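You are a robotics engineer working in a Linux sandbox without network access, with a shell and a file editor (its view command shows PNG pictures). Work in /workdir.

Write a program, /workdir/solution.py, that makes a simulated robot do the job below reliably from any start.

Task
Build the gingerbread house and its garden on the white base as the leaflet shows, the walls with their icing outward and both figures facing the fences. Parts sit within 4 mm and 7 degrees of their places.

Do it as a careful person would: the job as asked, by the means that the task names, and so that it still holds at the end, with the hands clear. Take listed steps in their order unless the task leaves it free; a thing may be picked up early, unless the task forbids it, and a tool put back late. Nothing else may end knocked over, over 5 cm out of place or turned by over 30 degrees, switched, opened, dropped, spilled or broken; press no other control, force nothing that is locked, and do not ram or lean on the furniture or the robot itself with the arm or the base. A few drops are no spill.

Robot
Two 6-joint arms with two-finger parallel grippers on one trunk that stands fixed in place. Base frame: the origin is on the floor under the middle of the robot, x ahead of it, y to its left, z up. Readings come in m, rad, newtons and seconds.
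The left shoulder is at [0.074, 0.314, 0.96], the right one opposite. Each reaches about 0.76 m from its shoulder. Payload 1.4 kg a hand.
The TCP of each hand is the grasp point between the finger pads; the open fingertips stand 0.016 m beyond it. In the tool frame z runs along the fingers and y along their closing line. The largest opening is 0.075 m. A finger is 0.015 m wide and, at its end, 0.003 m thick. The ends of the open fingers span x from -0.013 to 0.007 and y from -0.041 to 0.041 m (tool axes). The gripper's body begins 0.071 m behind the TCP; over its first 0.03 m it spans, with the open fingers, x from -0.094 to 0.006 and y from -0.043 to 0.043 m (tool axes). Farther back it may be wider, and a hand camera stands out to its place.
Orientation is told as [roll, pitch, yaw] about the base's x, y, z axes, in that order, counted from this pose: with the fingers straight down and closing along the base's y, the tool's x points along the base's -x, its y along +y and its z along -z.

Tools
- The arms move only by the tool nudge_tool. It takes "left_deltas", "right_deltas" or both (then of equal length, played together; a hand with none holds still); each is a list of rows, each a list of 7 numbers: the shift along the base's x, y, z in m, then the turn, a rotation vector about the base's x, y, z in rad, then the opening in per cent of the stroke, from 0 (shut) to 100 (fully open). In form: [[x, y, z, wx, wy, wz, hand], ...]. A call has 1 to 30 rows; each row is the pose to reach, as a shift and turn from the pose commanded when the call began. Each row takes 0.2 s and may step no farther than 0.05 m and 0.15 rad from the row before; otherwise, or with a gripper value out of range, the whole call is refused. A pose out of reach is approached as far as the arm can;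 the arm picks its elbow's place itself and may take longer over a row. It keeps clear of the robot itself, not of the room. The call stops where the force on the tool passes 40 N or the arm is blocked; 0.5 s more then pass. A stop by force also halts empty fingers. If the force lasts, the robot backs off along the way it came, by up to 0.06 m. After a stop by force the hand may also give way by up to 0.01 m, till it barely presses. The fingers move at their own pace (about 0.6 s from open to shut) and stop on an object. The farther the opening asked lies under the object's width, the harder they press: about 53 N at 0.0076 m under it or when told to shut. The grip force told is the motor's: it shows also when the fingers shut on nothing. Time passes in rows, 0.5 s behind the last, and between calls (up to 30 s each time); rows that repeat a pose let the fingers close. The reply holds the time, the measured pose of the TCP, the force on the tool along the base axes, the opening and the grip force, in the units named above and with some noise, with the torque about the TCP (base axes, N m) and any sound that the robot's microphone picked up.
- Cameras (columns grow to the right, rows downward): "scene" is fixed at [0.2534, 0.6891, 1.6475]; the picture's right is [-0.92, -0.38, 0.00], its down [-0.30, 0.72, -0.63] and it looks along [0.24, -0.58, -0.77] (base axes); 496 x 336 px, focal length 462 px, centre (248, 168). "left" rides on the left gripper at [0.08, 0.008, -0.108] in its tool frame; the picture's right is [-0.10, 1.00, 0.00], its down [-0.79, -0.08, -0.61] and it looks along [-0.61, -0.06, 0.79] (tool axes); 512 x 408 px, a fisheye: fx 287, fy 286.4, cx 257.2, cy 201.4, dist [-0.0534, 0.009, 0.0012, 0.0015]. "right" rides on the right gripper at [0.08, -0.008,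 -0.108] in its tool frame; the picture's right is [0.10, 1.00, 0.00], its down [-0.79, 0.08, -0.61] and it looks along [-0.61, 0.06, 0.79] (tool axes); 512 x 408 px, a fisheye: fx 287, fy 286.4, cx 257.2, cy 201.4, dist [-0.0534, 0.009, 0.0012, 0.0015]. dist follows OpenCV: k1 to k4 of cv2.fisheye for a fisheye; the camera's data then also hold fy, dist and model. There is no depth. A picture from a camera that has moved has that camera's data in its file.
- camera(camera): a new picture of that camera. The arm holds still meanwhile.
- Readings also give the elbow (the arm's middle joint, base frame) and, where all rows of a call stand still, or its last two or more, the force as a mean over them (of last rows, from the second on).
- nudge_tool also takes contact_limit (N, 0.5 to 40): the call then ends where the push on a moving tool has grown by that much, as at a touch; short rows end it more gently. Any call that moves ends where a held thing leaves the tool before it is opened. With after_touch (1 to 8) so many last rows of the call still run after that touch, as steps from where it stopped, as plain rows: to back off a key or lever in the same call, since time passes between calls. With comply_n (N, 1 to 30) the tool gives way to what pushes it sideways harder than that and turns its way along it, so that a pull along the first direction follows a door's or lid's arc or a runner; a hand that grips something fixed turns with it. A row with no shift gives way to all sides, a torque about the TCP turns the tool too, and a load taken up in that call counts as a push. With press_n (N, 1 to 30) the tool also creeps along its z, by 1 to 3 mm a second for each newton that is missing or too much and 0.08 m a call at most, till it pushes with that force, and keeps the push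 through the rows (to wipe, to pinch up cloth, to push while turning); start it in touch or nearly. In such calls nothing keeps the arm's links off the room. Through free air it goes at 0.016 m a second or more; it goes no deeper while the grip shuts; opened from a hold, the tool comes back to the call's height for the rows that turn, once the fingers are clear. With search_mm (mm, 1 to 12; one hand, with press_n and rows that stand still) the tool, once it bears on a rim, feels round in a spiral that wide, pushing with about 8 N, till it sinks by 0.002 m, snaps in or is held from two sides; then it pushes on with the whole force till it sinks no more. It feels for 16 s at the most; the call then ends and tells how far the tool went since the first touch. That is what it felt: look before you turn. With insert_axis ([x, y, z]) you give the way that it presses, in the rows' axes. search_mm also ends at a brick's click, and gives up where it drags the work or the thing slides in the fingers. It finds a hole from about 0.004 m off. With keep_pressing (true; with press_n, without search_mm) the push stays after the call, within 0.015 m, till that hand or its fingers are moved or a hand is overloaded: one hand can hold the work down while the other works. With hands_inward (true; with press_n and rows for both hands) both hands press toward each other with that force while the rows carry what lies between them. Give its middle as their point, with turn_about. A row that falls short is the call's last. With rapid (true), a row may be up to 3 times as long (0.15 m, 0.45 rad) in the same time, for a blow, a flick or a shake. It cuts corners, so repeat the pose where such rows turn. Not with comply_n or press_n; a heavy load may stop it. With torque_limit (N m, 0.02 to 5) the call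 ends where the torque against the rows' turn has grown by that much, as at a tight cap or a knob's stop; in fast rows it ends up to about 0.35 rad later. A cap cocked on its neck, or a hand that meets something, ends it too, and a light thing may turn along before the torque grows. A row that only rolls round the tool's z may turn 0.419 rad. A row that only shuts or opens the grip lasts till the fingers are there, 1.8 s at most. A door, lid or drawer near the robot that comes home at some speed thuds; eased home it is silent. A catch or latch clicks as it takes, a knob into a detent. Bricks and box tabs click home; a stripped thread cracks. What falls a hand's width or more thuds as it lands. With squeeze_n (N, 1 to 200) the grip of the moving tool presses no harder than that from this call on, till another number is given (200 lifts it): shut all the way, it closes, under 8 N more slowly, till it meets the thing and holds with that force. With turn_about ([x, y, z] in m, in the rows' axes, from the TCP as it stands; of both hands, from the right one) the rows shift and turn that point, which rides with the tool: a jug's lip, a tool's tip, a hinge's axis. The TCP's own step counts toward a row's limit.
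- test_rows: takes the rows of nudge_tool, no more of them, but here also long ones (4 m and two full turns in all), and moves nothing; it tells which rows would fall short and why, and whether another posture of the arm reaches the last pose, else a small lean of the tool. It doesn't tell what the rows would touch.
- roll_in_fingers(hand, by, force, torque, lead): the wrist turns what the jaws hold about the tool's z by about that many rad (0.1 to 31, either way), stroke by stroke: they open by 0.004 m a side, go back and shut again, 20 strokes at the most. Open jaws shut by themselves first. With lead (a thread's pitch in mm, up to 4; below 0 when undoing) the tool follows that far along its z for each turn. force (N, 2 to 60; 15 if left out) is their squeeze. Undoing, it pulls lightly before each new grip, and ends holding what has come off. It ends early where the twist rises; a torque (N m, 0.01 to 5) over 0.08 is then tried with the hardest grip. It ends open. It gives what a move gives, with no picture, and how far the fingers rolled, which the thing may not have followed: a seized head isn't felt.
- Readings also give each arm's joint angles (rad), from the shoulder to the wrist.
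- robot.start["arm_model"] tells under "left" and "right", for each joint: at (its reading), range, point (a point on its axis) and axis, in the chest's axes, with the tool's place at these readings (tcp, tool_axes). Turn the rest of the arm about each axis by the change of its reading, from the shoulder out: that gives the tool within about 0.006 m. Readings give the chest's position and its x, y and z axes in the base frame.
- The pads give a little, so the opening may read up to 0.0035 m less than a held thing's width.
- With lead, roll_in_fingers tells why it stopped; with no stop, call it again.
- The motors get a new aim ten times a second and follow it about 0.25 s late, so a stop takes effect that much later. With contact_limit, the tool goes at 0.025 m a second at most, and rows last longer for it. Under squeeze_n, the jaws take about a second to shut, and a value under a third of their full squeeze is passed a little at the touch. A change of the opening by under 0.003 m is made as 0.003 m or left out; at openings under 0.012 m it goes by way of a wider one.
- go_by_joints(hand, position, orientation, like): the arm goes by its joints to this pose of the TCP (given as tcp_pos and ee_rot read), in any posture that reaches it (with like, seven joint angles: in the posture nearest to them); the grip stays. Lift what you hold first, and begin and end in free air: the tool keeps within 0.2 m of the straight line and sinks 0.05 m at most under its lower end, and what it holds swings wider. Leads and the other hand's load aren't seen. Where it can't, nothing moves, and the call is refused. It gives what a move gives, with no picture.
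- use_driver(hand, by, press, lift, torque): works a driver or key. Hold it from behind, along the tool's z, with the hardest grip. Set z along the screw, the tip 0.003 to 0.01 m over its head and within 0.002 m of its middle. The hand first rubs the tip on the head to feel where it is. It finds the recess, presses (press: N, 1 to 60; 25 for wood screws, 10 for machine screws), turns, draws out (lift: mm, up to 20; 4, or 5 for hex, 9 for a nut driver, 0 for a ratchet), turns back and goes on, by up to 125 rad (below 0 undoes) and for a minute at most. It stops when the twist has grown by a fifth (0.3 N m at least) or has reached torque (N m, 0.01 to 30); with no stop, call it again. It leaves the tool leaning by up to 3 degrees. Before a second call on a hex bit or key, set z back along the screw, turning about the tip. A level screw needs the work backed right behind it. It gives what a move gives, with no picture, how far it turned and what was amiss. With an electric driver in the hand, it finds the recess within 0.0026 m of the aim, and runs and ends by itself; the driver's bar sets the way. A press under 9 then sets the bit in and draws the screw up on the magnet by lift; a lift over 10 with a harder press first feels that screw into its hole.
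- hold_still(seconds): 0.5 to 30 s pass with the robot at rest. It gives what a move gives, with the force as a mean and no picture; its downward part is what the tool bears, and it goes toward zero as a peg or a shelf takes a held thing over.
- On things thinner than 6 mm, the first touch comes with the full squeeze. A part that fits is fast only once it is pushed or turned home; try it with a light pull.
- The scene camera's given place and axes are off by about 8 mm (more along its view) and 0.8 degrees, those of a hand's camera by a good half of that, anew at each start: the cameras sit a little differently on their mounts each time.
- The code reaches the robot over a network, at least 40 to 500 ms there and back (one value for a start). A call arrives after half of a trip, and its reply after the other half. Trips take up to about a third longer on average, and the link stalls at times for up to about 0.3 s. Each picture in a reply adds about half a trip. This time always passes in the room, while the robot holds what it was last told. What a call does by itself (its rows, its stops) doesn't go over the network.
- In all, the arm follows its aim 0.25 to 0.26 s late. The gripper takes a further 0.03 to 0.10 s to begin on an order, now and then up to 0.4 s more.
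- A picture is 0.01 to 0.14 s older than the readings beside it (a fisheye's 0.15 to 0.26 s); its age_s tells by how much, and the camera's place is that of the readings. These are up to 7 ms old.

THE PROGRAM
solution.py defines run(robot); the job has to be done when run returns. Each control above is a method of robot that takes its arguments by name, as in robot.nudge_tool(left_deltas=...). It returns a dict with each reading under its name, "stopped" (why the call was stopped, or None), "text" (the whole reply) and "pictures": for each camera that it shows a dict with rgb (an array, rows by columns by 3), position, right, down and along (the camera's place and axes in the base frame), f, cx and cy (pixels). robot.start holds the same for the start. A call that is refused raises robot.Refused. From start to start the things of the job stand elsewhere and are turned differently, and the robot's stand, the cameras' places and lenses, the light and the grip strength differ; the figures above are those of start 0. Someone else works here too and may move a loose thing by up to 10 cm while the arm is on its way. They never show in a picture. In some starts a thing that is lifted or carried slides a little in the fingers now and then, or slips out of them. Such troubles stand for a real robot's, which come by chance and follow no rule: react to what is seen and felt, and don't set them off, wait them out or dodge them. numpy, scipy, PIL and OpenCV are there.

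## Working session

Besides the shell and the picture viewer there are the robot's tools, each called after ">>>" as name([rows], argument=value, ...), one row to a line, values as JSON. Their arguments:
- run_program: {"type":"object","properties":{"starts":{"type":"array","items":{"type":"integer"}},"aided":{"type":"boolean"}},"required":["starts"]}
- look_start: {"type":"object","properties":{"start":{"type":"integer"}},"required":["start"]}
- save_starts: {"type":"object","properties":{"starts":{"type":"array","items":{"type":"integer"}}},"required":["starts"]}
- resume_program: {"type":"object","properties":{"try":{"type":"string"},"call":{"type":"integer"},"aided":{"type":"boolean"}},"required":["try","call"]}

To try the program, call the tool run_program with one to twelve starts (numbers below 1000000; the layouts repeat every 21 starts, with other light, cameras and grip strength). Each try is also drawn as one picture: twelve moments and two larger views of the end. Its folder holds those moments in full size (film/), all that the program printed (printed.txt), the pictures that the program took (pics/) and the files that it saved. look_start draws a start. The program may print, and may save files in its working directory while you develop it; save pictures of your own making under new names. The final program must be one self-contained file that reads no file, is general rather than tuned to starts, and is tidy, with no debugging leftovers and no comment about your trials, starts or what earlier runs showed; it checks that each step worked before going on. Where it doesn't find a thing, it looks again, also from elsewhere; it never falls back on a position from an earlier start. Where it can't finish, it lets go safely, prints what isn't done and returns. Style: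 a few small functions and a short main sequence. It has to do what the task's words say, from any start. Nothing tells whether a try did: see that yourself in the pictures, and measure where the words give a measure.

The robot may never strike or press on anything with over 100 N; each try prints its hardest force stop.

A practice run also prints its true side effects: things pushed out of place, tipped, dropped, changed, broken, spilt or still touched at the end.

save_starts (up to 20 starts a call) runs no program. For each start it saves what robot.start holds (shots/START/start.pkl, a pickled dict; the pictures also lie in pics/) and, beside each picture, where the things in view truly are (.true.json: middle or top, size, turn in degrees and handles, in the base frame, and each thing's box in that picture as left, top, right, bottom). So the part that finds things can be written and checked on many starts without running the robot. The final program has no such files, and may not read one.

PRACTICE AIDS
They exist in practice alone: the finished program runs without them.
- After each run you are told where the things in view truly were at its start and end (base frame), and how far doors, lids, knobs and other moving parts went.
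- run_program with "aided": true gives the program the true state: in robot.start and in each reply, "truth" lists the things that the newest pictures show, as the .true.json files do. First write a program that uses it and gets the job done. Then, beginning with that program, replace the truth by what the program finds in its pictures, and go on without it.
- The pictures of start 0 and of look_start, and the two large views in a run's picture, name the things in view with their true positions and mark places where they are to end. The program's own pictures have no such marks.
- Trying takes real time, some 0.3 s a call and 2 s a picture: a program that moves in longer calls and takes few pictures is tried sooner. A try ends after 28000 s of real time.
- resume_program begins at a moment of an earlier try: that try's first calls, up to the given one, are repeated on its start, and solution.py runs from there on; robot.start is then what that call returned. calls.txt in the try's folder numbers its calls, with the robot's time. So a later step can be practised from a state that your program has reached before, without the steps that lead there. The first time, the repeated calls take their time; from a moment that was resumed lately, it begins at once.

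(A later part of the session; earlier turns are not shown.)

```bash
cd /workdir; cat src/p9_main.py dev/m6.py dev/m7.py dev/mk.sh; cat src/p2_model.py
```

```text
# ---------------------------------------------------------------- the job

def leaflet(base):
    """The leaflet's steps in their order: the kind of part, and the seats that would do for it."""
    def slot(x, y, yaws=(0, 180), depth=GROOVE, **more):
        return [Seat(base, spot(x, y, BASE_TOP - GROOVE, yaw), depth, 8, **more) for yaw in yaws]

    def on_top(place):
        return [Seat(base, place @ spot(0, 0, 0, yaw)) for yaw in (0, 180)]

    under_hooks = [[spot(12, 0, 80, turn), spot(12, 0, 22, turn), spot(0, 0, 24)] for turn in (28, -28)]
    return [('gable', slot(84.5, 0, [180])), ('gable', slot(-14.5, 0, [0])),
            *[('wall', [seat for way in under_hooks for seat in slot(35, 44.5 * side, [-90 * side], way=way)]) for side in (-1, 1)],
            *[('roof', on_top(spot(35, 30.5 * side, 92.5) @ spin(X, -side * 40 * DEG))) for side in (1, -1)],
            ('chimney', on_top(spot(35, 0, 116))),
            ('forked tree', slot(40, -114)), ('pointed tree', slot(40, -114, (90, -90), 80, way=[spot(0, 0, 100)], catches=(44, GROOVE))),
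            ('figure', slot(-45, -114, [0])), ('figure', slot(0, 112, [0])),
            ('stick', slot(-85, 120, range(0, 360, 90))), ('fence', slot(-90, 52)), ('fence', slot(-90, -52))]


def survey(scene):
    for arm in scene.arms:
        arm.follow([inverse(pose((0.24, 0.5 * arm.side, 0.99)) @ FINGERS_DOWN, arm.side)[0]])
    scene.find_kit()
    for arm in scene.arms:
        scene.park(scene.other(arm))
        scene.calibrate(arm)
    checkpoint(scene, 'calibrated')
    for part in scene.parts:
        if not part.seat:
            find(scene, part)


def recover(scene, leg):
    """After a part was missed or lost: clears the hand and looks for the part."""
    arm, part = leg.arm, leg.part
    if arm.part:
        part.pose = arm.tool @ arm.hold
        arm.let_go(leg.width + 20 * MM)
    arm.glide([arm.tool @ BACK], 0.2)
    find(scene, part, [stance.seat for stance in (leg.source, leg.target) if stance])


def bring(scene, parts, goals):
    """Brings the handiest of the parts to one of the goals, in as many legs as it takes."""
    for _ in range(10):
        leg = cheapest(plan(scene, part, goals) for part in parts)
        if leg.cost == np.inf:
            if not leg.part.seat or leg.part.seat.depth or leg.part.middle[0] < 0.55:
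                raise Trouble(f'no arm can bring the {leg.part.name} to its place')
            rake(scene, leg.part)
            continue
        say(leg.part.name, desc(leg))
        parts = [leg.part]
        try:
            if leg.source:
                pick(scene, leg)
            put(scene, leg.arm, leg.target)
        except Trouble as trouble:
            say('MISHAP', trouble)
            leg.part.mishaps += 1
            if isinstance(trouble, Lost) or not leg.arm.part:
                recover(scene, leg)
        checkpoint(scene, 'put')
        if leg.part.seat in goals:
            return leg.part
    raise Trouble(f'the {parts[0].name} could not be brought to its place')


def draw_near(scene):
    """Pulls a base that stands far off nearer, after clearing the gap before it."""
    if scene.base.pose[0, 3] > 0.535:
        for part in scene.parts:
            x, y, _ = at(inv(scene.base.pose), part.middle) / MM
            if not part.seat.depth and x < -110 and abs(y) < 175:
                places = free_places(scene, scene.room(part), part)
                bring(scene, [part], [seat for seat in places if seat.up[2] > 0.9 and abs(seat.place[1, 3]) > 200 * MM])
        pull_base(scene, 44 * MM)


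def audit(scene, built):
    """Looks over the parts that stand free once more, and puts back any that has shifted."""
    views = {}
    for part, goals in built.items():
        if part.name not in ('gable', 'wall', 'forked tree'):
            corner = at(scene.base.pose, np.array([-30, 80 * np.sign(part.seat.place[1, 3] + MM), 50]) * MM)
            side = corner[1] > scene.base.pose[1, 3]
            views[side] = views.get(side) or scene.inspect(corner)
            try:
                verify(scene, part, views[side])
            except Lost:
                find(scene, part, goals)
            if part.seat not in goals:
                views.clear()
                bring(scene, [part], goals)


def withdraw(scene, arm):
    """Sets down what the hand still holds, and takes the arm out of the way."""
    with contextlib.suppress(Trouble):
        if arm.part:
            bring(scene, [arm.part], free_slots(scene, scene.room(), arm.part) + free_places(scene, scene.room(), arm.part))
    with contextlib.suppress(Trouble):
        if arm.part:
            points = arm_points(arm, arm.q, arm.opening, arm.load())
            arm.glide([pose(-Z * max(0, (points[:, 2] - scene.room().height(points)).min())) @ arm.tool], 0.15)
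            arm.let_go(arm.opening + 20 * MM)
            arm.glide([arm.tool @ BACK], 0.3)
        scene.park(arm)
def run(robot):
    robot=begin(robot)
    try:
        S=Scene(robot);built={}
        try:
            survey(S);checkpoint(S,'found')
            for p in S.parts[11:]: note('FOUND '+p.name,inv(S.board.pose)@p.pose,p)
            draw_near(S);checkpoint(S,'near')
            for kind,goals in leaflet(S.base):
                built[bring(S,[p for p in S.parts if p.name==kind and p not in built],goals)]=goals
            say('AUDIT');audit(S,built)
        except Trouble as e: say('NOT DONE',e)
        for a in S.arms: withdraw(S,a)
        checkpoint(S,'end')
    except Exception: say(traceback.format_exc())
    finally: finish()
def run(robot):
    robot=begin(robot,39)
    try:
        S=restore('/workdir/runs/032_start11/ck_39.pkl');done=[]
        for p in S.parts: p.faces=SHAPES[p.name]
        for kind,goals in leaflet(S.base)[:7]:
            try: done.append(bring(S,[p for p in S.parts if p.name==kind and p not in done],goals))
            except Trouble as e:
                say('TROUBLE',e)
                if any(a.part for a in S.arms): break
    except Exception: say(traceback.format_exc())
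    finally: finish()
#!/bin/bash
# usage: dev/mk.sh main.py  -> solution.py = sources + harness + main
cd /workdir; (echo "import os; os.environ['OMP_NUM_THREADS']=os.environ['OPENBLAS_NUM_THREADS']='1'"; cat src/p*.py; echo; echo 'cv2.setNumThreads(1)'; cat dev/harness.py "$1") > solution.py; python3 -c "import ast;ast.parse(open('/workdir/solution.py').read())"


# ---------------------------------------------------------------- shapes (drawn in mm; colours relative to the base's white)

WHITE, HOLE, BLUE, WOOD = (1, 1, 1), (.27, .27, .27), (.45, .48, .52), (.58, .44, .29)
DOUGH, GREEN, PINK, COCOA = (.73, .45, .25), (.32, .54, .27), (.82, .56, .58), (.38, .25, .21)
RED, YELLOW, GREY = (.7, .15, .14), (.8, .58, .12), (.3, .3, .31)
BASE_TOP, RACK_TOP, GROOVE, THICK = 22, 10, 14, 7


def box(x, y, dx, dy):
    return np.array([(-1, -1), (1, -1), (1, 1), (-1, 1)]) * (dx / 2, dy / 2) + (x, y)


def disc(x, y, radius, corners=12):
    angles = np.arange(corners) * 2 * np.pi / corners
    return np.c_[np.cos(angles), np.sin(angles)] * radius + (x, y)


def mirrored(half):
    """A whole outline from its right half, listed from the foot up."""
    return np.array(half + [(-a, b) for a, b in half[::-1] if a], float)


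def level(outline, z):
    return np.c_[outline, np.full(len(outline), z)]


def upright(outline, x):
    return np.c_[np.full(len(outline), x), outline]


class Face:
    """A flat polygon, counter-clockwise from outside, possibly with holes."""

    def __init__(self, corners, colour, holes=()):
        self.colour = np.array(colour, np.float32)
        self.normal = unit(np.cross(corners, np.roll(corners, -1, 0)).sum(0))
        self.loops = [np.vstack([np.linspace(a, b, int(np.linalg.norm(b - a) / 12) + 1, endpoint=False)
                                 for a, b in zip(loop, np.roll(loop, -1, 0))]) * MM for loop in (corners, *holes)]


def loft(low, high, colour, lid=None):
    sides = zip(low, np.roll(low, -1, 0), np.roll(high, -1, 0), high)
    return [Face(low[::-1], colour), Face(high, lid or colour)] + [Face(np.array(side), colour) for side in sides]


def block(outline, z0, z1, colour, lid=None):
    return loft(level(outline, z0), level(outline, z1), colour, lid)


def plate(outline, colour, icing, sides=(-1,)):
    """A part that stands in the y-z plane, with its icing toward -x or on both sides."""
    return (loft(upright(outline, -THICK / 2), upright(outline, THICK / 2), colour)
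            + [Face(upright(patch, side * (THICK / 2 + 0.4 + 0.03 * i))[::side], tint) for i, (patch, tint) in enumerate(icing) for side in sides])


def stroke(a, b, width=2.0):
    side = unit(np.array([b[1] - a[1], a[0] - b[0]])) * width / 2
    return np.array([a + side, b + side, b - side, a - side])


def slotted(outline, top, slots, colour, bevel):
    """A slab with slots (x, y, length along x, length along y) whose rims are bevelled."""
    inside = outline + 4 * np.sign(outline.mean(0) - outline)
    layers = [Face(level(edge, z), colour, [level(box(x, y, dx + wider, dy + wider), z) for x, y, dx, dy in slots])
              for edge, z, wider in ((outline, top, 2 * bevel), (inside, top - bevel, 0))]
    return block(outline, 0, top, colour)[2:] + layers + [Face(level(inside, top - bevel - 0.2), np.multiply(colour, HOLE))]


def outline_points(faces):
    return np.vstack([loop for face in faces for loop in face.loops])


def skin(faces, spacing=7 * MM):
    """Points spread over the faces of a thing."""
    points = [outline_points(faces)]
    for loop in (face.loops[0] for face in faces):
        points += [loop + (loop.mean(0) - loop) * share for share in (0.25, 0.5, 0.75)]
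    points = np.vstack(points)
    return points[np.unique(np.round(points / spacing), axis=0, return_index=True)[1]]


class Body:
    """A rigid thing with a pose in the robot's base frame."""

    def __init__(self, name, faces, place):
        self.name, self.faces, self.pose, self.points = name, faces, place, outline_points(faces)
        self.foot, self.seat, self.mishaps = self.points[self.points[:, 2] < 1 * MM], None, 0

    @property
    def middle(self):
        return at(self.pose, (self.points.min(0) + self.points.max(0)) / 2)


OUTLINES = {
    'gable': mirrored([(52, 0), (52, 40.5), (71.5, 63.7), (66, 68.3), (59.4, 60.4), (0, 110)]),
    'wall': box(0, 32, 91, 64),
    'figure': mirrored([(17, 0), (17, 14), (12, 39), (25, 39), (25, 50), (5, 50), (10, 56), (10, 63), (6, 68.5), (0, 70)]),
    'fence': mirrored([(33, 0), (33, 33), (26.4, 39.5), (19.8, 33), (13.2, 39.5), (6.6, 33), (0, 39.5)]),
    'forked tree': mirrored([(18, 0), (18, 17), (32.5, 17), (16.4, 48), (25.4, 48), (8, 80), (5.5, 80), (4, 78), (4, 44)]),
    'pointed tree': mirrored([(4, 44), (4, 0), (18, 0), (18, 17), (32.5, 17), (16.4, 48), (25.4, 48), (0, 93.5)]),
}
RINGS = [0, *range(8, 63, 6), 70]
CHIMNEY = mirrored([(0, 11.4), (14.3, 0), (14.3, 36.5)])
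DOOR = mirrored([(13, 17), (13, 44.5), (11.3, 51), (6.5, 55.8), (0, 57.5)])
WAVE = np.c_[np.linspace(-60.5, 60.5, 37), 2.8 * np.cos(np.linspace(0, 12 * np.pi, 37))]
WAVES = [np.vstack([WAVE + (0, y - 1.1), WAVE[::-1] + (0, y + 1.1)]) * s for y in (16, 30.3) for s in (1, -1)]
GARLANDS = [(stroke((8 * s, z), (y * s, z - 5.5)), WHITE) for s in (1, -1) for y, z in ((27, 25), (21, 56))]
SHAPES = {
    'gable': plate(OUTLINES['gable'], DOUGH, [(stroke((2 * s, 101.7), (54 * s, 57.6)), WHITE) for s in (1, -1)]
                   + [(disc(0, 78.8, 10), WHITE), (disc(0, 78.8, 8), DOUGH), (disc(0, 78.8, 6.5), RED)]
                   + [(disc(32 * s, 38, 4.8), GREEN) for s in (1, -1)] + [(stroke(a, b), WHITE) for a, b in zip(DOOR, DOOR[1:])]),
    'wall': plate(OUTLINES['wall'], DOUGH, [(box(21 * s, 39.5, 24, 26), WHITE) for s in (1, -1)]
                  + [(box(21 * s + y, 39.5 + z, 9, 10), YELLOW) for s in (1, -1) for y in (5.5, -5.5) for z in (6, -6)]),
    'figure': plate(OUTLINES['figure'], DOUGH, [(stroke((19 * s, 39.5), (19 * s, 48.5)), WHITE) for s in (1, -1)]
                    + [(stroke((0, 26.3), (13.5 * s, 19.3)), WHITE) for s in (1, -1)] + [(disc(0, z, 2.6), RED) for z in (34, 42.5)]
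                    + [(disc(3.7 * s, 63, 1.5), WHITE) for s in (1, -1)]),
    'fence': plate(OUTLINES['fence'], PINK, [(stroke((-30, z), (30, z), 1.6), WHITE) for z in (20.4, 29)], (-1, 1)),
    'forked tree': plate(OUTLINES['forked tree'], GREEN, GARLANDS),
    'pointed tree': plate(OUTLINES['pointed tree'], GREEN, GARLANDS),
    'stick': [face for i, (low, high) in enumerate(zip(RINGS, RINGS[1:])) for face in block(disc(0, 0, 6), low, high, (WHITE, RED)[i % 2])],
    'roof': block(box(0, 0, 130, 76), 0, THICK, DOUGH) + block(disc(0, 0, 10), THICK, 17, RED)
            + loft(level(disc(0, 0, 10), 17), level(disc(0, 0, 6.5), 24), RED) + [Face(level(wave, THICK + 0.6), WHITE) for wave in WAVES]
            + [Face(level(disc(x * s, 0, 6.2), THICK + 0.8), tint) for x, tint in ((28.3, YELLOW), (50.3, GREEN)) for s in (1, -1)],
    'chimney': loft(upright(CHIMNEY, -12.3), upright(CHIMNEY, 12.3), COCOA) + block(box(0, 0, 26, 30), 36.5, 40, (1.35,) * 3, WHITE),
}
BASE_SLOTS = [(84.5, 0, 8, 106), (-14.5, 0, 8, 106), (35, 44.5, 99, 8), (35, -44.5, 99, 8), (40, -114, 8, 38), (40, -114, 38, 8),
              (0, 112, 8, 36), (-45, -114, 8, 36), (-90, 52, 8, 68), (-90, -52, 8, 68), (-85, 120, 13.5, 13.5)]
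BASE = slotted(box(0, 0, 220, 300), BASE_TOP, BASE_SLOTS, WHITE, 1.2)
RACKED = [('gable', 75, 245), ('gable', 20, 245), ('wall', -35, 245), ('wall', -90, 245), ('figure', -150, 203), ('figure', -150, 287),
          ('fence', -180, 55), ('fence', -180, -55), ('forked tree', -180, -165), ('pointed tree', -180, -268), ('stick', -110, -285)]
RACK_SLOTS = [(x, y, 10, 3 + 2 * abs(OUTLINES[kind][OUTLINES[kind][:, 1] == 0, 0]).max()) for kind, x, y in RACKED[:-1]]
BOARD = (block(box(-40, 0, 360, 660), -12, 0, BLUE) + slotted(box(-39, 245, 272, 150), RACK_TOP, RACK_SLOTS[:6], WOOD, 0.1)
         + slotted(box(-180, -100, 40, 410), RACK_TOP, RACK_SLOTS[6:], WOOD, 0.1) + block(disc(-110, -285, 15), 0, 16, WOOD))
TABLE = block(box(-15, 50, 430, 790), -40, -12, WOOD)


def finger(side):
    """A finger of the shut hand in the tool's frame, from its sections (z, far x, inner y, outer y)."""
    sections = [level(box((far + 6.5) / 2, side * (inner + outer) / 2, 6.5 - far, outer - inner), z)
                for z, far, inner, outer in ((-71, -93, 2.5, 24), (-57, -93, 2.5, 24), (-35, -50, 1.7, 17.5), (-10, -28, 0.8, 7), (15, -6, 0, 2))]
    return [face for a, b in zip(sections, sections[1:]) for face in loft(a, b, GREY)]


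FINGERS = [finger(1), finger(-1)]
PALM = block(box(-44, 0, 100, 86), -90, -63, GREY) + block(disc(-44, 0, 30), -200, -90, GREY) + block(box(-80, 0, 24, 44), -122, -90, GREY)
CUBE = block(box(0, 0, 70, 70), -35, 35, GREY)
CAMERA = block(box(35, 0, 100, 22), -122, -110, GREY) + block(box(88, 0, 32, 44), -130, -96, GREY)
```

```bash
cd /workdir; cat src/p5_room.py src/p6a_scene.py src/p6b_find.py
```

```text
# ---------------------------------------------------------------- free room

SHELF = block(box(0, 0, 350, 900), 600, 885, GREY) + block(box(-50, 0, 300, 160), 885, 1500, GREY)
SURROUNDS = block(box(200, 0, 900, 900), -40, -12, WOOD) + loft(level(box(350, 50, 306, 500), -12), level(box(400, 50, 206, 500), 330), WHITE)
LOWER_HALF = unit(np.array([p for p in itertools.product((-1, 0, 1), (-1, 0, 1), (-1, 0)) if any(p)], float)) * 0.042


class Room:
    """How high the things stand, over a grid of the base frame; also spread sideways by some margins."""
    CELL, CORNER, SIZE = 2 * MM, np.array([-0.2, -0.8]), (650, 800)
    MARGINS = np.array([0, 2, 4, 6, 10, 16, 24]) * MM

    def __init__(self, bodies, shunned=None):
        heights = np.zeros(self.SIZE, np.float32)
        if shunned is not None:
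            np.maximum.at(heights, self.cells(shunned), shunned[:, 2] + 25 * MM)
            heights = self.spread(heights, 25 * MM)
        for body, face in ((body, face) for body in bodies for face in body.faces):
            normal = body.pose[:3, :3] @ face.normal
            if normal[2] > 0.05:
                loop = apply(body.pose, face.loops[0])
                mask = np.zeros(self.SIZE, np.uint8)
                cv2.fillPoly(mask, [np.round((apply(body.pose, edge)[:, 1::-1] - self.CORNER[::-1]) / self.CELL * 16).astype(np.int32)
                                    for edge in face.loops], 1, shift=4)
                i, j = np.nonzero(mask)
                z = (normal @ loop[0] - (np.c_[i, j] * self.CELL + self.CORNER) @ normal[:2]) / normal[2]
                heights[i, j] = np.maximum(heights[i, j], np.minimum(z, loop[:, 2].max()))
        self.layers = np.stack([self.spread(heights, margin) for margin in self.MARGINS], -1)

    def spread(self, heights, margin):
        return cv2.dilate(heights, cv2.getStructuringElement(cv2.MORPH_ELLIPSE, (2 * round(margin / self.CELL) + 1,) * 2))

    def cells(self, points):
        return tuple(np.moveaxis(np.clip((points[..., :2] - self.CORNER) / self.CELL + 0.5, 0, np.subtract(self.SIZE, 1)).astype(np.int32), -1, 0))

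    def height(self, points, margin=0):
        return self.layers[..., np.searchsorted(self.MARGINS, margin)][self.cells(points)]

    def clearance(self, points):
        """The least distance from each set of points to the things, up to the largest margin; negative inside them."""
        above = (points[..., 2:].astype(np.float32) - self.layers[self.cells(points)]).min(-2)
        return np.where(above[..., 0] < 0, above[..., 0], np.minimum(above, self.MARGINS).max(-1))


def arm_points(arm, q, opening, load=()):
    """Points on the hand, the wrist and the load (given in the tool's frame) at joint angles q."""
    tool = arm.tool_at(q)
    apart = tool[..., None, :3, 1] * np.asarray(opening)[..., None, None] / 2
    wrist = (arm.spheres(q)[..., None, :] + LOWER_HALF).reshape(*q.shape[:-1], -1, 3)
    return np.concatenate([apply(tool, np.vstack([HAND_SKIN, np.reshape(load, (-1, 3))])), wrist,
                           apply(tool, FINGER_SKINS[0]) + apart, apply(tool, FINGER_SKINS[1]) - apart], -2)


def raised(arm, q, height):
    """Joint angles that hold the tool higher and a little nearer, turned about as before."""
    tool = arm.tool_at(q)
    inward = unit((shoulder(arm.side) - tool[:3, 3]) * (1, 1, 0))
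    return np.clip(arm.joints(pose(height * (Z + 0.3 * inward)) @ tool)[0], JOINT_MIN + 0.04, JOINT_MAX - 0.04) if height else q


def route(arm, room, goal, load=()):
    """The lowest way by the joints to the goal that keeps clear of the things; nearer to them only at its ends."""
    ends = room.clearance(arm_points(arm, np.array([arm.q, goal]), arm.opening, load))
    best, heights = (-np.inf, None), (0, 0.03, 0.07, 0.12)
    for first, last, middle in sorted(itertools.product(heights, heights, (0, 0.06, 0.14)), key=sum):
        a, b = raised(arm, arm.q, first), raised(arm, goal, last)
        path = [a, raised(arm, (a + b) / 2, middle), b, goal]
        steps = np.array([q for p, r in zip([arm.q, *path], path) for q in arm.between(p, r, 0.35)])
        gone = np.cumsum(np.linalg.norm(np.diff(arm.tool_at(np.vstack([arm.q, steps]))[:, :3, 3], axis=0), axis=1))
        wanted = np.minimum(15 * MM, np.minimum(ends[0] + 0.15 * gone, ends[1] + 0.15 * (gone[-1] - gone)) - 2.5 * MM)
        spare = (room.clearance(arm_points(arm, steps, arm.opening, load)) - wanted).min()
        if spare >= 0:
            return path
        best = max(best, (spare, path), key=lambda item: item[0])
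    if best[0] < -6 * MM:
        raise Trouble(f'the {arm.name} arm has no free way')
    return best[1]


# ---------------------------------------------------------------- what is known of the kit, and looking at it

BOARD_HEIGHT = 0.752
BACK, NOWHERE = pose(-Z * 45 * MM), pose(-Z)


class Seat:
    """A place for a part: a pose on a support, the depth and width of its slot, and the poses by which the part comes there."""

    def __init__(self, support, place, depth=0, width=0, way=(), catches=()):
        self.support, self.place, self.depth, self.width = support, place, depth * MM, width * MM
        self.catches, self.up = [height * MM for height in (depth, *catches) if height], place[2, :3]
        self.way = list(way) or [self.above(self.depth + 28 * MM)]

    def above(self, height):
        return pose(self.up * height)

    @property
    def pose(self):
        return self.support.pose @ self.place


def spot(x, y, z=0, yaw=0):
    return pose(np.array([x, y, z]) * MM, Z * yaw * DEG)


class Scene:
    def __init__(self, robot):
        self.arms = [Arm(robot, 'left'), Arm(robot, 'right')]
        kit = pose((0.54, 0, BOARD_HEIGHT))
        self.board, self.base = Body('board', BOARD, kit), Body('base', BASE, kit)
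        self.parts = [Body(kind, SHAPES[kind], kit @ spot(x, y)) for kind, x, y in RACKED]
        for part, (kind, x, y) in zip(self.parts, RACKED):
            part.seat = Seat(self.board, spot(x, y), 16 if kind == 'stick' else RACK_TOP, 10)
        self.parts += [Body(kind, SHAPES[kind], NOWHERE) for kind in ('roof', 'roof', 'chimney')]
        self.luck = np.random.default_rng(0)

    def on(self, support):
        return [support] + [part for part in self.parts if part.seat and part.seat.support is support]

    def other(self, arm):
        return self.arms[arm is self.arms[0]]

    def table(self):
        return Body('table', TABLE, self.board.pose)

    def room(self, *but, shunned=None):
        things = [self.board, self.base, Body('', SURROUNDS, self.board.pose), Body('', SHELF, pose())] + [part for part in self.parts if part.seat]
        return Room([thing for thing in things if thing not in but], shunned)

    def travel(self, arm, goal, opening=None):
        """Takes an arm through free air to joint angles."""
        other = self.other(arm)
        room = self.room(shunned=arm_points(other, other.q, other.opening, other.load()))
        arm.follow(route(arm, room, goal, arm.load()), opening=opening)

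    def ready(self, arm, tool, opening):
        """Brings the open hand to just before a grip. First the fingers shut once in free air, which sets their count."""
        self.park(self.other(arm))
        rises = np.array([raised(arm, arm.q, height) for height in (0, 0.03, 0.07, 0.12)])
        k = np.argmax(np.minimum(self.room().clearance(arm_points(arm, rises, 0)), 10 * MM))
        if k:
            self.travel(arm, rises[k])
        arm.jaws(0)
        arm.jaws(opening)
        self.travel(arm, arm.nearest(tool @ BACK))

    def park(self, arm):
        goal = inverse(pose((0.24, 0.5 * arm.side, 0.99)) @ FINGERS_DOWN, arm.side)[0]
        if abs(goal - arm.q).max() > 0.1:
            self.travel(arm, goal)

    def look(self, *arms, reaches=(14, 4), slid=1):
        """Takes pictures and places them by the board and the base; the arms' calibrations learn from that."""
        views, freedoms = [arm.view() for arm in arms], []
        for arm, view in zip(arms, views):
            riders = view.masks + [arm.part] * bool(arm.part)
            if arm.part:
                arm.part.pose = arm.tool @ arm.hold
            freedoms += [arm.freedom(view, riders), loose([view] + riders, view.pose, 0.7, 0.15)]
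        for arm, view in zip(arms, views):
            view.masks = view.masks + self.other(arm).hand() + self.other(arm).limb()
        freedoms.append(loose(self.on(self.base), self.base.pose, (slid, slid, 0), (0, 0, 0.3 * slid)))
        found, agree = fit(views, [self.board, self.base], self.parts, freedoms, reaches)
        for arm, view, (unknowns, cover) in zip(arms, views, found[::2]):
            arm.learn(view, unknowns, cover)
        note('look %s %s' % (agree[self.base], agree[self.board]))
        return views

    def refine(self, views, part, freedom, reaches=(10, 4)):
        """Fits a part to placed views; gives the share of its edges that agree."""
        good, total = fit(views, [self.board, self.base] + self.parts + [self.table()], [], [freedom], reaches)[1][part]
        return good / (total + 10)

    def find_kit(self):
        """Finds the board in the pictures of both hands, and starts their calibration."""
        for x, y, pitch in ((0.3, 0.19, 0), (0.42, 0.19, -20), (0.3, 0.33, -10), (0.36, 0.16, 10)):
            views = []
            for arm in self.arms:
                arm.follow([inverse(pose((x, y * arm.side, 0.99), Y * pitch * DEG) @ FINGERS_DOWN, arm.side)[0]])
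                arm.errors, arm.doubt = np.zeros(len(arm.DOUBT)), np.diag(arm.DOUBT)
                views.append(arm.view())
            grid, kit = floor_plan(np.array([0.54, 0, BOARD_HEIGHT]), 0.55, 5 * MM), self.on(self.board) + [self.base]
            rests = spin(Z, np.arange(-16, 17, 4) * DEG)
            scans = scan([Chart(view, []) for view in views], BOARD + BASE, rests, grid)
            place = leaders((area, pose(point) @ rest) for rest, areas in zip(rests, scans) for area, point in peaks(areas, grid, 1))[0][1]
            for body in kit:
                body.pose = place @ body.seat.place if body.seat else place
            for arm, view, doubt in zip(self.arms, views, (1, 0)):
                freedoms = [arm.freedom(view, view.masks), loose([view] + view.masks, view.pose, 1.5, 0.3),
                            loose(kit, place, np.array([15, 15, 0]) * doubt + 0.01, np.array([0, 0, 2]) * doubt)]
                found, agree = fit([view], [self.board, self.base] + self.parts, [], freedoms, (44, 22, 10, 4))
                arm.learn(view, *found[0])
                view.agree = agree
            if all(view.agree[self.base][0] > 0.6 * view.agree[self.base][1] + 20 for view in views):
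                return
        raise Trouble('the kit was not found')

    def vantages(self, arm, target, distances, room, dip=0.6):
        """Joint angles from which the arm's camera looks down at the target, well clear of the things."""
        tools = pose(turn=self.luck.uniform(-0.8, 0.8, (2500, 3)) * (1, 1, 0)) @ spin(Z, self.luck.uniform(-2.4, 2.4, 2500)) @ FINGERS_DOWN
        cameras = tools @ arm.mount
        rays = unit(cameras[:, :3, 2] - 0.3 * cameras[:, :3, 1])
        tools[:, :3, 3] = target - self.luck.uniform(*distances, (2500, 1)) * rays - cameras[:, :3, 3]
        q, leeway = arm.joints(tools)
        q = q[(leeway > 8 * MM) & (rays[:, 2] < -dip) & (tools[:, 2, 3] > BOARD_HEIGHT + 0.09)][:300]
        return q[room.clearance(arm_points(arm, q, arm.opening)) > 20 * MM] if len(q) else q

    def inspect(self, place, part=None):
        """Pictures of a place from two sides, taken by the nearer arm; the first is from above, or where the part that is there shows best."""
        arm, views = self.arms[int(place[1] < 0)], []
        self.park(self.other(arm))
        for far, dip in ((0.27, 0.65), (0.34, 0.45), (0.5, 0.3)):
            q = self.vantages(arm, place, (far - 0.09, far), self.room(), min(dip, 0.4) if part else dip)
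            if len(q) > 10:
                break
        else:
            return views
        eyes = arm.camera_at(q)[:, :3, 3]
        sides = unit(eyes - place)
        first = self.clearest(eyes, part) if part else np.argmax(sides[:, 2] - 0.1 * abs(q - arm.q).max(1))
        for k in first, np.argmax(np.linalg.norm(sides - sides[first], axis=1) - 0.15 * abs(q - q[first]).max(1)):
            self.travel(arm, q[k], 40 * MM)
            views += self.look(arm)
        return views

    def watch(self, arm, part, tools):
        """Sends the other arm to where it sees most of a part that the arm will bring through these tool poses; gives the arms that can look."""
        other, place = self.other(arm), tools[-1] @ arm.hold
        room = self.room(shunned=np.vstack(arm_points(arm, arm.joints(np.array(tools + [tools[-1] @ BACK]))[0], 30 * MM, arm.load())))
        there = Body(part.name, part.faces, place)
        q = self.vantages(other, there.middle, (0.22, 0.42), room, 0.35)
        if not len(q):
            return [arm]
        self.travel(other, q[self.clearest(other.camera_at(q)[:, :3, 3], there, arm.hand(tools[-1]))])
        return [arm, other]

    def clearest(self, eyes, part, more=()):
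        """Which of the eyes sees most of a part."""
        facing = abs(unit(eyes - part.middle) @ part.pose[:3, 2 if part.name == 'roof' else 0]) * (part.name not in ('chimney', 'stick'))
        promise = (0.2 + facing) / np.linalg.norm(eyes - part.middle, axis=1) * self.luck.uniform(0.7, 1, len(eyes))
        things = [part, *more] + [other for other in self.parts if other.seat and other is not part]
        return max(np.argsort(-promise)[:30], key=lambda k: showing(things, eyes[k], part.middle) * np.linalg.norm(eyes[k] - part.middle) ** 0.5)

    def calibrate(self, arm):
        """Looks at the kit from the postures that teach most about the arm's errors."""
        for x, y in ((-40, 60), (-20, 130), (0, 20), (-60, 100)):
            q = self.vantages(arm, at(self.board.pose, np.array([x, y * arm.side, 20]) * MM), (0.24, 0.26), self.room())
            if len(q):
                tried = arm.errors + arm.doubt.T[:, None] * 1e-3
                moves = inv(arm.camera_at(q)) @ arm.camera_at(q, tried)
                unsure = np.sqrt(((moves[..., :3, 3] * 3) ** 2).sum((0, 2)) + ((moves[..., :3, :3] - np.eye(3)) ** 2).sum((0, 2, 3)) / 2)
                self.travel(arm, q[np.argmax(unsure / (4 + abs(q - arm.q).max(1)))])
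                self.look(arm, reaches=(30, 10, 4))


# ---------------------------------------------------------------- finding parts that lie loose

SWEEP = [(-20, -240), (-110, -40), (150, -150), (60, 40), (-80, 220), (90, 250), (-200, -200), (-200, 120), (180, 100), (0, 380)]
ON_ITS_SIDES = [spin(axis, turn * DEG) for axis in (X, Y) for turn in (90, -90)]
RESTS = {'roof': [pose()], 'chimney': [pose(), ON_ITS_SIDES[0], ON_ITS_SIDES[2], spin(X, np.pi)], 'stick': ON_ITS_SIDES[:1],
         **dict.fromkeys(OUTLINES, ON_ITS_SIDES[2:])}


def lying(part, place, rest, yaw):
    """The pose in which a part lies with its middle over a place."""
    points = apply(rest, part.points)
    return pose(place, Z * yaw * DEG) @ pose(-(points.min(0) + points.max(0) * (1, 1, 0)) / (2, 2, 1)) @ rest


def guesses(scene, views, part, place):
    """The poses round a place in which the part would explain the views best, each unlike the others."""
    known = [scene.table(), scene.board, scene.base] + [other for other in scene.parts if other.seat]
    grid = floor_plan(place, 0.22, 2.5 * MM)
    grid[..., 2] = scene.room(*scene.parts).height(grid, 6 * MM)
    allowed = (abs(apply(inv(scene.board.pose), grid)[..., :2] - (-20 * MM, 30 * MM)) < (210 * MM, 370 * MM)).all(-1)
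    rests = [lying(part, np.zeros(3), rest, yaw) for rest in RESTS[part.name] for yaw in range(0, 180 if part.name == 'roof' else 360, 15)]
    scans, found = scan([Chart(view, known) for view in views], part.faces, rests, grid), []
    for area, guess in leaders(((area, pose(point) @ rest) for rest, areas in zip(rests, scans) for area, point in peaks(areas * allowed, grid, 3)), 999):
        twins = [guess] + [guess @ spin(Z, np.pi)] * (part.name not in OUTLINES)
        if area > 1e-4 and all(np.any(np.array(gap(twin, other)) > (25 * MM, 40 * DEG)) for other in found for twin in twins):
            found.append(guess)
    return found[:8]


def identify(scene, views, part, place):
    """Fits a part round a place in every likely way; gives the best share of agreeing edges and leaves it in that pose."""
    def fitted(guess):
        part.pose, tilt = guess, 1 if part.name == 'chimney' else 5
        share = scene.refine(views, part, loose([part], pose(part.middle), (3, 3, tilt), (tilt, tilt, 6)), (14, 8, 4))
        note('guess %.2f' % share, inv(scene.board.pose) @ part.pose, part)
        return share, part.pose

    best = 0, NOWHERE
    for guess in guesses(scene, views, part, place):
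        best = leaders([best, fitted(guess)])[0] if best[0] < 0.8 else best
    if part.name == 'chimney' and 0.15 < best[0] < 0.8:
        turns = [spin(Z, np.pi / 2), spin(X, np.pi), spin(X, np.pi) @ spin(Z, np.pi / 2)]
        best = leaders([best] + [fitted(best[1] @ spot(0, 0, 20) @ turn @ spot(0, 0, -20)) for turn in turns])[0]
    share, part.pose = best
    return share


def find(scene, part, seats=()):
    """Looks for a part in the given slots, then where it was last, then all over the board and round it."""
    places = [part.middle] * int(part.pose[2, 3] > 0) + [at(scene.board.pose, (x * MM, y * MM, 0)) for x, y in SWEEP]
    part.seat = None
    for seat in (seat for seat in seats if seat.depth):
        part.pose = seat.pose
        share = scene.refine(scene.inspect(part.middle, part), part, sway(part, seat, 2), (14, 4))
        note('in slot %.2f' % share, inv(seat.pose) @ part.pose, part)
        if share > 0.45:
            part.seat = seat
            return
    for place in places[:1] + places * 2:
        for closer in (False, True):
            part.pose, place = NOWHERE, np.r_[place[:2], BOARD_HEIGHT]
            views = scene.inspect(place)
            share = identify(scene, views, part, place) if views else 0
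            if share > (0.45 if closer else 0.7) + 0.15 * (part.name in OUTLINES):
                part.seat = Seat(scene.board, inv(scene.board.pose) @ part.pose)
                return
            if share < 0.21:
                break
            place = part.middle
    part.pose = NOWHERE
    raise Trouble(f'the {part.name} was not found')
```

```bash
cd /workdir; cat src/p7_plan.py; cat dev/harness.py; cat dev/off.py dev/sum.py dev/puts.py
```

```text
# ---------------------------------------------------------------- choosing arm, grip and stops

LEANS = np.array([0] + [a * s for a in range(3, 34, 3) for s in (1, -1)]) * DEG
Grips = collections.namedtuple('Grips', 'tools widths costs')
Stance = collections.namedtuple('Stance', 'cost seat lean slant cage opening')
Leg = collections.namedtuple('Leg', 'cost part arm grip width source target')


def tool_on(point, yaw, tilt, pitch=0):
    """The tool's pose with the pads' middle at a point, closing at a yaw and a pitch from the x axis and tilted about that line."""
    return spot(*point, yaw) @ spin(Y, pitch * DEG) @ spin(X, tilt * DEG) @ FINGERS_DOWN @ spin(Z, np.pi / 2) @ pose(-Z * PAD)


def grips(kind, points, widths, most=80, step=10):
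    """Ways to hold a part, from points with their costs, yaws (or yaws and pitches) with the part's width there, and the greatest tilt."""
    found, outline = [], outline_points(SHAPES[kind])
    for (point, cost), (line, width), tilt in itertools.product(points, widths.items(), range(-most, most + 1, step)):
        yaw, *pitch = np.atleast_1d(line)
        tool = tool_on(point, yaw, tilt, *pitch)
        x, _, z = apply(inv(tool), outline).T
        if ((z > -55 * MM) | (x > 15 * MM) & (z > -85 * MM)).all():
            found.append((tool, width * MM, cost + 0.6 * (tilt / 60) ** 2 + 0.1 * tool[2, 0]))
    return Grips(*map(np.array, zip(*found)))


BY_FACES = {0: THICK, 180: THICK}
GRIPS = {
    'gable': grips('gable', [((0, 0, 80), 0), ((0, 0, 94), 0.3), ((0, 30, 70), 0.3), ((0, -30, 70), 0.3)], BY_FACES),
    'wall': grips('wall', [((0, y, 52), abs(y) / 60) for y in (0, 16, -16, 32, -32)], BY_FACES),
    'figure': grips('figure', [((0, 0, 45), 0)], BY_FACES, 80, 5),
    'fence': grips('fence', [((0, 0, 28), 0)], BY_FACES, 80, 5),
    'forked tree': grips('forked tree', [((0, 12, 54), 0), ((0, -12, 54), 0), ((0, 0, 36), 0.3)], BY_FACES),
    'pointed tree': grips('pointed tree', [((0, y * s, z), cost) for y, z, cost in ((18, 53, 0), (21, 26, 0.5)) for s in (1, -1)], BY_FACES),
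    'stick': grips('stick', [((0, 0, 52), 0)], dict.fromkeys(range(0, 360, 20), 12), 60),
    'roof': grips('roof', [((0, 0, 18.5), 0)], dict.fromkeys(range(0, 360, 15), 20), 48, 4),
    'chimney': grips('chimney', [((0, 0, 25), 0)], {0: 26, 90: 30, 180: 26, 270: 30}, 176, 4),
}
RIM_GRIPS = {
    'chimney': [grips('chimney', [((x, 0, z), 0) for x in (7, -7) for z in (11, 18)], {90: 30, 270: 30}, 178, 3),
                grips('chimney', [((x, y, 20), 0) for x in (5, -5) for y in (12, -12)], {(0, 90): 40, (0, -90): 40}, 178, 3)],
}


def sunk(seat, lean):
    """How high above its seat a leaning plate comes to rest in the slot."""
    reach = (seat.width - THICK * MM * np.cos(lean)) / np.tan(max(abs(lean), 1e-3)) - THICK * MM / 2 * np.sin(abs(lean)) + 1 * MM
    return max(0, seat.depth - reach) if lean else 0


def cages(arm, part, seat, tools, lean):
    """For each grip, the least leaning pose within reach whose open fingers stand on both sides of the upright plate, and that opening."""
    found, openings, points = np.zeros_like(tools), np.full(len(tools), np.inf), skin(part.faces)
    for more in np.radians([20, 16, 12, 8, 4, 0]):
        pivots = pose(at(tools, Z * PAD))
        leaning = pivots @ spin(Y, lean + np.sign(lean) * more) @ inv(pivots) @ tools
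        x, y, z = np.moveaxis(apply(inv(leaning), points), -1, 0)
        between = (z < 18 * MM) & (x < 10 * MM) & (x > 1.2 * z - 28 * MM)
        low, high = np.where(between, y, 1).min(1), np.where(between, y, -1).max(1)
        leaning = leaning @ pose(np.outer((low + high) / 2, Y))
        good = (arm.joints(seat.pose @ leaning)[1] > (1 * MM if more < 20 * DEG else -4 * MM)) & (high - low < STROKE - 20 * MM)
        found[good], openings[good] = leaning[good], (high - low)[good] + 18 * MM
    return found, openings


def slants(part, seat, taking):
    """The poses, on its seat, that a part may take in the fingers: leaning in its slot, or turned by the closing jaws; each with a toll."""
    if part.name in OUTLINES and 0 < seat.depth <= GROOVE * MM:
        return [(lean, seat.above(sunk(seat, lean)) @ spin(Y, lean), (lean / (9 * DEG)) ** 2 + 0.3 * (bool(lean) + taking * (sunk(seat, lean) / MM) ** 2))
                for lean in LEANS]
    middle = pose(part.points.mean(0))
    turns = (0, 10, -10, 20, -20, 30, -30) if part.name == 'chimney' and taking else (0,)
    return [(0, middle @ spin(seat.up, turn * DEG) @ inv(middle), (turn / 12) ** 2) for turn in turns]


def stances(arm, room, part, seat, taking=False, holds=None):
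    """For each of the grips (by default, for the present one) how the part is best held at this seat."""
    holds = holds or Grips(inv(arm.hold)[None], np.array([arm.opening]), np.zeros(1))
    best = [Stance(np.inf, seat, *[None] * 4)] * len(holds.tools)
    for lean, slant, toll in slants(part, seat, taking):
        turned, costs = pose(-seat.up * sunk(seat, lean)) @ slant, np.array([stance.cost for stance in best])
        q, leeway = arm.joints(seat.pose @ np.array([slant] + [place @ turned for place in seat.way])[:, None] @ holds.tools)
        k = np.nonzero((leeway.min(0) > -4 * MM) & (costs > toll + 0.2))[0]
        if not len(k):
            continue
        cage, opening = cages(arm, part, seat, holds.tools[k], lean) if lean else (slant @ holds.tools[k], holds.widths[k] + 20 * MM + 0.035 * gap(slant, pose())[1])
        k, cage, opening = (values[opening < STROKE] for values in (k, cage, opening))
        if not len(k):
            continue
        free, spare = arm.joints(seat.pose @ np.array([cage, cage @ BACK]))
        clear = np.minimum(room.clearance(arm_points(arm, q[:, k], holds.widths[k])).min(0), room.clearance(arm_points(arm, free, opening)).min(0))
        spare = np.minimum(spare.min(0), leeway.min(0)[k])
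        cost = toll + np.interp(clear / MM, (1.9, 2, 4, 6, 10), (1e3, 4, 1.5, 0.5, 0)) + np.interp(spare / MM, (-4, -3.9, 0, 4, 12), (1e3, 9, 1.3, 0.4, 0))
        for i in np.nonzero(cost < np.minimum(costs[k], 100))[0]:
            best[k[i]] = Stance(cost[i], seat, lean, slant, cage[i], opening[i])
    return best


def free_slots(scene, room, part):
    """Seats in the empty slots of the base and the racks that the part fits into."""
    foot, points = np.ptp(part.points[part.points[:, 2] < 1 * MM], axis=0) / MM, skin(part.faces)
    seats = [Seat(support, spot(x, y, z, yaw + 90 * (dx > dy)), depth, min(dx, dy))
             for support, slots, z, depth in ((scene.base, BASE_SLOTS, BASE_TOP - GROOVE, GROOVE), (scene.board, RACK_SLOTS, 0, RACK_TOP))
             for x, y, dx, dy in slots for yaw in (0, 180) if 0 < min(dx, dy) - foot[0] < 4 and max(dx, dy) > foot[1] + 1]
    return [seat for seat in seats if room.clearance(apply(seat.pose, points[points[:, 2] > seat.depth + 10 * MM])) > 5 * MM]


def free_places(scene, room, part):
    """Seats on roomy level places of the board and the base: for each way to rest, one before the robot and one to each side."""
    seats, points = [], skin(part.faces)
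    grid = np.array(list(itertools.product(range(-140, 101, 8), range(-296, 297, 8), [0]))) * MM
    rests = RESTS['chimney'][:3] if part.name == 'chimney' else [pose()]
    for (support, z), rest, yaw in itertools.product(((scene.board, 0), (scene.base, BASE_TOP)), rests, range(0, 360, 30)):
        places = lying(part, grid + Z * z * MM, rest, yaw)
        spread, top = apply(support.pose @ places, points), support.pose[2, 3] + z * MM
        borne = (abs(room.height(spread) - top) < 0.7 * MM).mean(-1) > (0.75 if part.name == 'roof' else 0.99)
        places = places[borne & (room.height(spread, 10 * MM).max(-1) < top + 1 * MM)]
        distances = np.linalg.norm((support.pose @ places)[:, None, :2, 3] - [(0.45, 0), (0.48, 0.3), (0.48, -0.3)], axis=-1)
        seats += [Seat(support, places[k]) for k, best in set(zip(distances.argmin(0), distances.min(0))) if best < 0.17] if len(places) else []
    return seats


def legs_by(scene, room, part, holds):
    """Gives a function that finds the cheapest leg between two seats with one of these grips, or from no seat with the present one."""
    options = functools.cache(lambda arm, seat, taking: stances(arm, room, part, seat, taking, holds))

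    def leg(source, target):
        if not source:
            arm = next(arm for arm in scene.arms if arm.part is part)
            stance = stances(arm, room, part, target)[0]
            return Leg(stance.cost + 3, part, arm, inv(arm.hold), arm.opening, None, stance)
        legs = []
        for arm in scene.arms:
            taken = options(arm, source, True)
            given = options(arm, target, False) if min(stance.cost for stance in taken) < np.inf else taken
            costs = holds.costs + [a.cost + b.cost + 3 for a, b in zip(taken, given)] + scene.luck.uniform(0, min(part.mishaps, 2), len(taken))
            k = costs.argmin()
            legs.append(Leg(costs[k], part, arm, holds.tools[k], holds.widths[k], taken[k], given[k]))
        return cheapest(legs)

    return leg


def plan(scene, part, goals):
    """The first leg of the cheapest way to bring a part to one of the goals, setting it down on the way to change the grip if that pays.

    Where there is no such way, any leg will do that takes the part by its rim to a free place.
    """
    room = scene.room(part)
    leg = legs_by(scene, room, part, GRIPS[part.name])
    best = cheapest(leg(part.seat, goal) for goal in goals)
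    best = best._replace(cost=best.cost + 4 * part.mishaps * (not part.seat))
    for stops, toll in ((free_slots, 0), (free_places, 8 * (part.name in OUTLINES))):
        for stop in stops(scene, room, part) if best.cost > 7 + toll else ():
            first = leg(part.seat, stop)
            if first.cost + toll + 3 < best.cost:
                best = cheapest([best, first._replace(cost=first.cost + toll + cheapest(leg(stop, goal) for goal in goals).cost)])
    if best.cost == np.inf and part.seat:
        stops = free_places(scene, room, part)
        for leg in (legs_by(scene, room, part, holds) for holds in RIM_GRIPS.get(part.name, ())):
            best = cheapest([best] + [leg(part.seat, stop) for stop in stops])
    return best


def cheapest(legs):
    return min(legs, key=lambda leg: leg.cost)
# dev harness: appended to the sources; logs, checkpoints, overlays
import pickle,time,sys,os,traceback,json
np.set_printoptions(precision=1,suppress=True,linewidth=220)
class Spy:
    def __init__(s,robot,n=0): s.robot=robot;s.start=robot.start;s.Refused=robot.Refused;s.n=n;s.truth={};s.log=[]
    def __getattr__(s,k):
        f=getattr(s.robot,k)
        def g(**kw):
            s.n+=1;r=f(**kw)
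            if k=='camera': s.truth=r.get('truth')
            else: s.log.append((s.n,kw,{a:b for a,b in r.items() if a not in('pictures','truth')}))
            if r.get('stopped'): say('STOPPED',r['stopped'])
            return r
        return g
OUT=None;SPY=None;T0=time.time()
def say(*a):
    print('[%d]'%SPY.n,*a,file=OUT,flush=True)
def six(t): return '%s %s'%(t[:3,3]*1e3,rotvec(t)/DEG)
NAMES={'roof':'roof panel','forked tree':'forked','pointed tree':'pointed'}
def note(tag,t=None,part=None):
    e=''
    if part is not None:
        P=outline_points(part.faces);c=at(part.pose,(P.min(0)+P.max(0))/2);tr=truth(NAMES.get(part.name,part.name),c)
        if tr: e='| est-true %s yaw %.1f tilt %.0f/%s'%((c-tr['centre'])*1e3,(np.degrees(np.arctan2(part.pose[1,0],part.pose[0,0]))-tr['yaw']+45)%90-45,np.degrees(np.arccos(min(1,part.pose[2,2]))),tr['tilt'])
    say(' ',tag,six(t) if t is not None else '',e)
def truth(name,near):
    tr=SPY.truth;tr=tr.get('things',tr) if isinstance(tr,dict) else tr
    c=[t for t in tr or [] if name in t['name']]
    return min(c,key=lambda t:np.linalg.norm(np.array(t['centre'])-near)) if c else None
def strip(scene):
    for a in scene.arms: a.robot=None;a.reply={k:v for k,v in a.reply.items() if k not in('pictures','truth')}
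class Pk(pickle.Pickler):
    def persistent_id(s,o):
        if isinstance(o,type) and o.__name__ in('Arm','Scene','Seat','Body','View','Face') and globals().get(o.__name__) is o: return 'c'+o.__name__
        if isinstance(o,Spy): return 'spy'
        if isinstance(o,list):
            for k,v in dict(SHAPES,board=BOARD,base=BASE,table=TABLE).items():
                if o is v: return 'f'+k
class Un(pickle.Unpickler):
    def persistent_load(s,p): return SPY if p=='spy' else globals()[p[1:]] if p[0]=='c' else dict(SHAPES,board=BOARD,base=BASE,table=TABLE)[p[1:]]
def checkpoint(scene,tag):
    for a in scene.arms: a.reply={k:v for k,v in a.reply.items() if k not in('pictures','truth')}
    with open('ck_%d.pkl'%SPY.n,'wb') as f: Pk(f).dump(scene)
    say('CHECKPOINT',tag,'real %.0f cpu %.0f clock %.0f'%(time.time()-T0,time.process_time(),max(a.reply['clock'] for a in scene.arms)))
def restore(f):
    scene=Un(open(f,'rb')).load()
    for b in scene.parts+[scene.board,scene.base]: b.points=outline_points(b.faces);b.mishaps=getattr(b,'mishaps',0);b.foot=b.points[b.points[:,2]<1*MM]
    for a in scene.arms:
        if not hasattr(a,'friction'): a.friction,a.droop=np.array([5, 15, 10, 9, 9.5, 8]) * 1e-3, np.array([0, -3.5, -6, 0, 0, 0]) * 1e-3
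    return scene
SHOTS=[]
_fit=fit
def fit(views,bodies,masks,freedoms,reaches=(14,4)):
    r=_fit(views,bodies,masks,freedoms,reaches)
    for v in views:
        if not hasattr(v,'n'): v.n=SPY.n
        SHOTS.append((v.n,v.pose.copy(),[(b.name,b.pose.copy()) for b in bodies+masks],[m.pose.copy() for m in v.masks],{b.name:a for b,a in r[1].items() if b.name in('base','board')}))
    return r
def begin(robot,n=0):
    global OUT,SPY
    OUT=open('out.txt','w');SPY=Spy(robot,n);return SPY
def finish():
    pickle.dump((SHOTS,SPY.log),open('log.pkl','wb'));say('END real %.0f cpu %.0f'%(time.time()-T0,time.process_time()))
def desc(l):
    if l.source is None: l=l._replace(source=l.target)
    g=l.grip;return str((at(g,Z*PAD)*1e3).round())+' %s c%.1f tilt%3d cam%s lean %d/%d open %d/%d to %s'%(l.arm.name[0],l.cost,np.degrees(np.arccos(-g[2,2])),'dn' if g[2,0]<0 else 'up',round(l.source.lean/DEG),round(l.target.lean/DEG),l.source.opening/MM,l.target.opening/MM,(l.target.seat.place[:2,3]*1e3).round())
# offline helpers: scene from a checkpoint, placed views from the log
exec(open('/workdir/dev/base.py').read())
FACES=dict(SHAPES,board=BOARD,base=BASE,table=TABLE)
class Un(pickle.Unpickler):
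    def persistent_load(s,p): return None if p=='spy' else globals()[p[1:]] if p[0]=='c' else FACES[p[1:]]
def folder(run): return glob.glob('/workdir/runs/'+run.replace('_','_start'))[0]
def scene_of(run,n=None):
    fs=sorted(glob.glob(folder(run)+'/ck_*.pkl'),key=lambda f:int(f.split('_')[-1][:-4]));f=fs[0] if n is None else [x for x in fs if int(x.split('_')[-1][:-4])<=n][-1]
    S=Un(open(f,'rb')).load()
    for b in S.parts+[S.board,S.base]: b.points=outline_points(b.faces);b.mishaps=0;b.foot=b.points[b.points[:,2]<1*MM]
    return S
def logged(run):
    run=folder(run);SH,LOG=pickle.load(open(run+'/log.pkl','rb'))
    calls=[int(l.split()[0]) for l in open(run+'/calls.txt') if l.strip().endswith('camera')]
    pics=sorted([f for f in glob.glob(run+'/pics/*.png') if not os.path.basename(f).startswith('000')],key=lambda f:int(os.path.basename(f).split('_')[0]))
    return SH,dict(zip(calls[::-1],pics[::-1])),LOG
HANDS=[PALM]+FINGERS+[PALM]+FINGERS+[CAMERA]+[CUBE]*8
def view_of(SH,files,n):
    v=load(files[n]);c=[x for x in SH if x[0] in(n,n+1)];c=[x for x in c if x[0]==n] or c
    d=[np.linalg.norm(x[1][:3,3]-v.pose[:3,3]) for x in c];x=[x for x,e in zip(c,d) if e<min(d)+0.01][-1]
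    v.pose=x[1];v.masks=[Body('h',f,p) for f,p in zip(HANDS,x[3])];v.bodies=[Body(k,FACES[k],p) for k,p in x[2] if k in FACES];return v
def note(tag,t=None,part=None): print('  ',tag,'' if t is None else '%s %s'%(t[:3,3]*1e3,rotvec(t)/DEG))
def scene_at(run,n):
    class R: pass
    r=R();r.start=pickle.load(open('/workdir/shots/0/start.pkl','rb'));S=Scene(r);SH,files,LOG=logged(run);x=[x for x in SH if x[0]<=n][-1]
    for b,(k,p) in zip([S.board,S.base]+S.parts,x[2]): b.pose=p
    return S,SH,files
# usage: sum.py run  ; short summary of each start of a run
import sys,glob,re
for d in sorted(glob.glob('/workdir/runs/%s*'%sys.argv[1].replace('_','_start'))):
    try: L=open(d+'/out.txt').read().split('\n')
    except Exception: print(d,'no out');continue
    st=int(d.split('start')[1]);ck=[l for l in L if 'CHECKPOINT' in l]
    print('==',d.split('/')[-1],'layout',st%21,'legs',sum('CHECKPOINT put' in l for l in L),'hovers',sum(' hover ' in l for l in L),ck[-1].split('CHECKPOINT')[1] if ck else '')
    cur='';hov=0
    for i,l in enumerate(L):
        m=re.match(r'\[\d+\] ([a-z][a-z ]+) \[',l)
        if m: cur=m[1];hov=0
        if 'AUDIT' in l: cur='audit'
        hov+=' hover ' in l
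        if 'CHECKPOINT put' in l and hov>3: print('   ',cur,l.split()[0],'hovers',hov)
        p=re.search(r'pinch .* > ([\d.]+) mm ([\d.]+) N ([\d.]+) s',l);o=re.search(r'placed ([\d.]+) off ([\d.]+)',l)
        if any(k in l for k in('MISHAP','TROUBLE','Error','NOT DONE','rake')) or 'STOPPED' in l and 'left the tool' not in l or p and (float(p[2])<2.2 or float(p[2])>6.9 and float(p[1])<20 and cur not in('stick','chimney','')) or o and (float(o[1])<=.35 or float(o[2])>=.75): print('   ',cur,re.sub(' +',' ',l)[:130])
# usage: puts.py run [kinds]; per leg: hovers (x,y) and downs (z)
import sys,glob,re
for d in sorted(glob.glob('/workdir/runs/%s*'%sys.argv[1].replace('_','_start'))):
    out='';cur=''
    for l in open(d+'/out.txt'):
        m=re.match(r'\[(\d+)\] ([a-z][a-z ]+) \[.*\] (\w) c([\d.]+) tilt *(\d+) cam(\w+) lean (\S+) .* to \[(.*)\]',l)
        if m: cur=m[2];out='%s %s %s %s t%s L%s>%s:'%(d[-3:],m[1],m[2][:4],m[3],m[5],m[7],','.join(x.strip('.') for x in m[8].split()))
        v=re.search(r'(hover|down|cage) \[(.*?)\]',l)
        if v and out:
            x,y,z=map(float,v[2].split());out+={'hover':' (%.0f,%.0f)'%(x,y),'down':' D%.0f'%z,'cage':' c%.0f'%(x*x+y*y+z*z)**.5}[v[1]]
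        o=re.search(r'placed ([\d.]+) off ([\d.]+)',l)
        if o and out: out+=' P%s'%o[2]
        if 'CHECKPOINT put' in l and out:
            if len(sys.argv)<3 or cur[:4] in sys.argv[2]: print(out.replace('-0,','0,').replace('-0)','0)'))
            out=''
```

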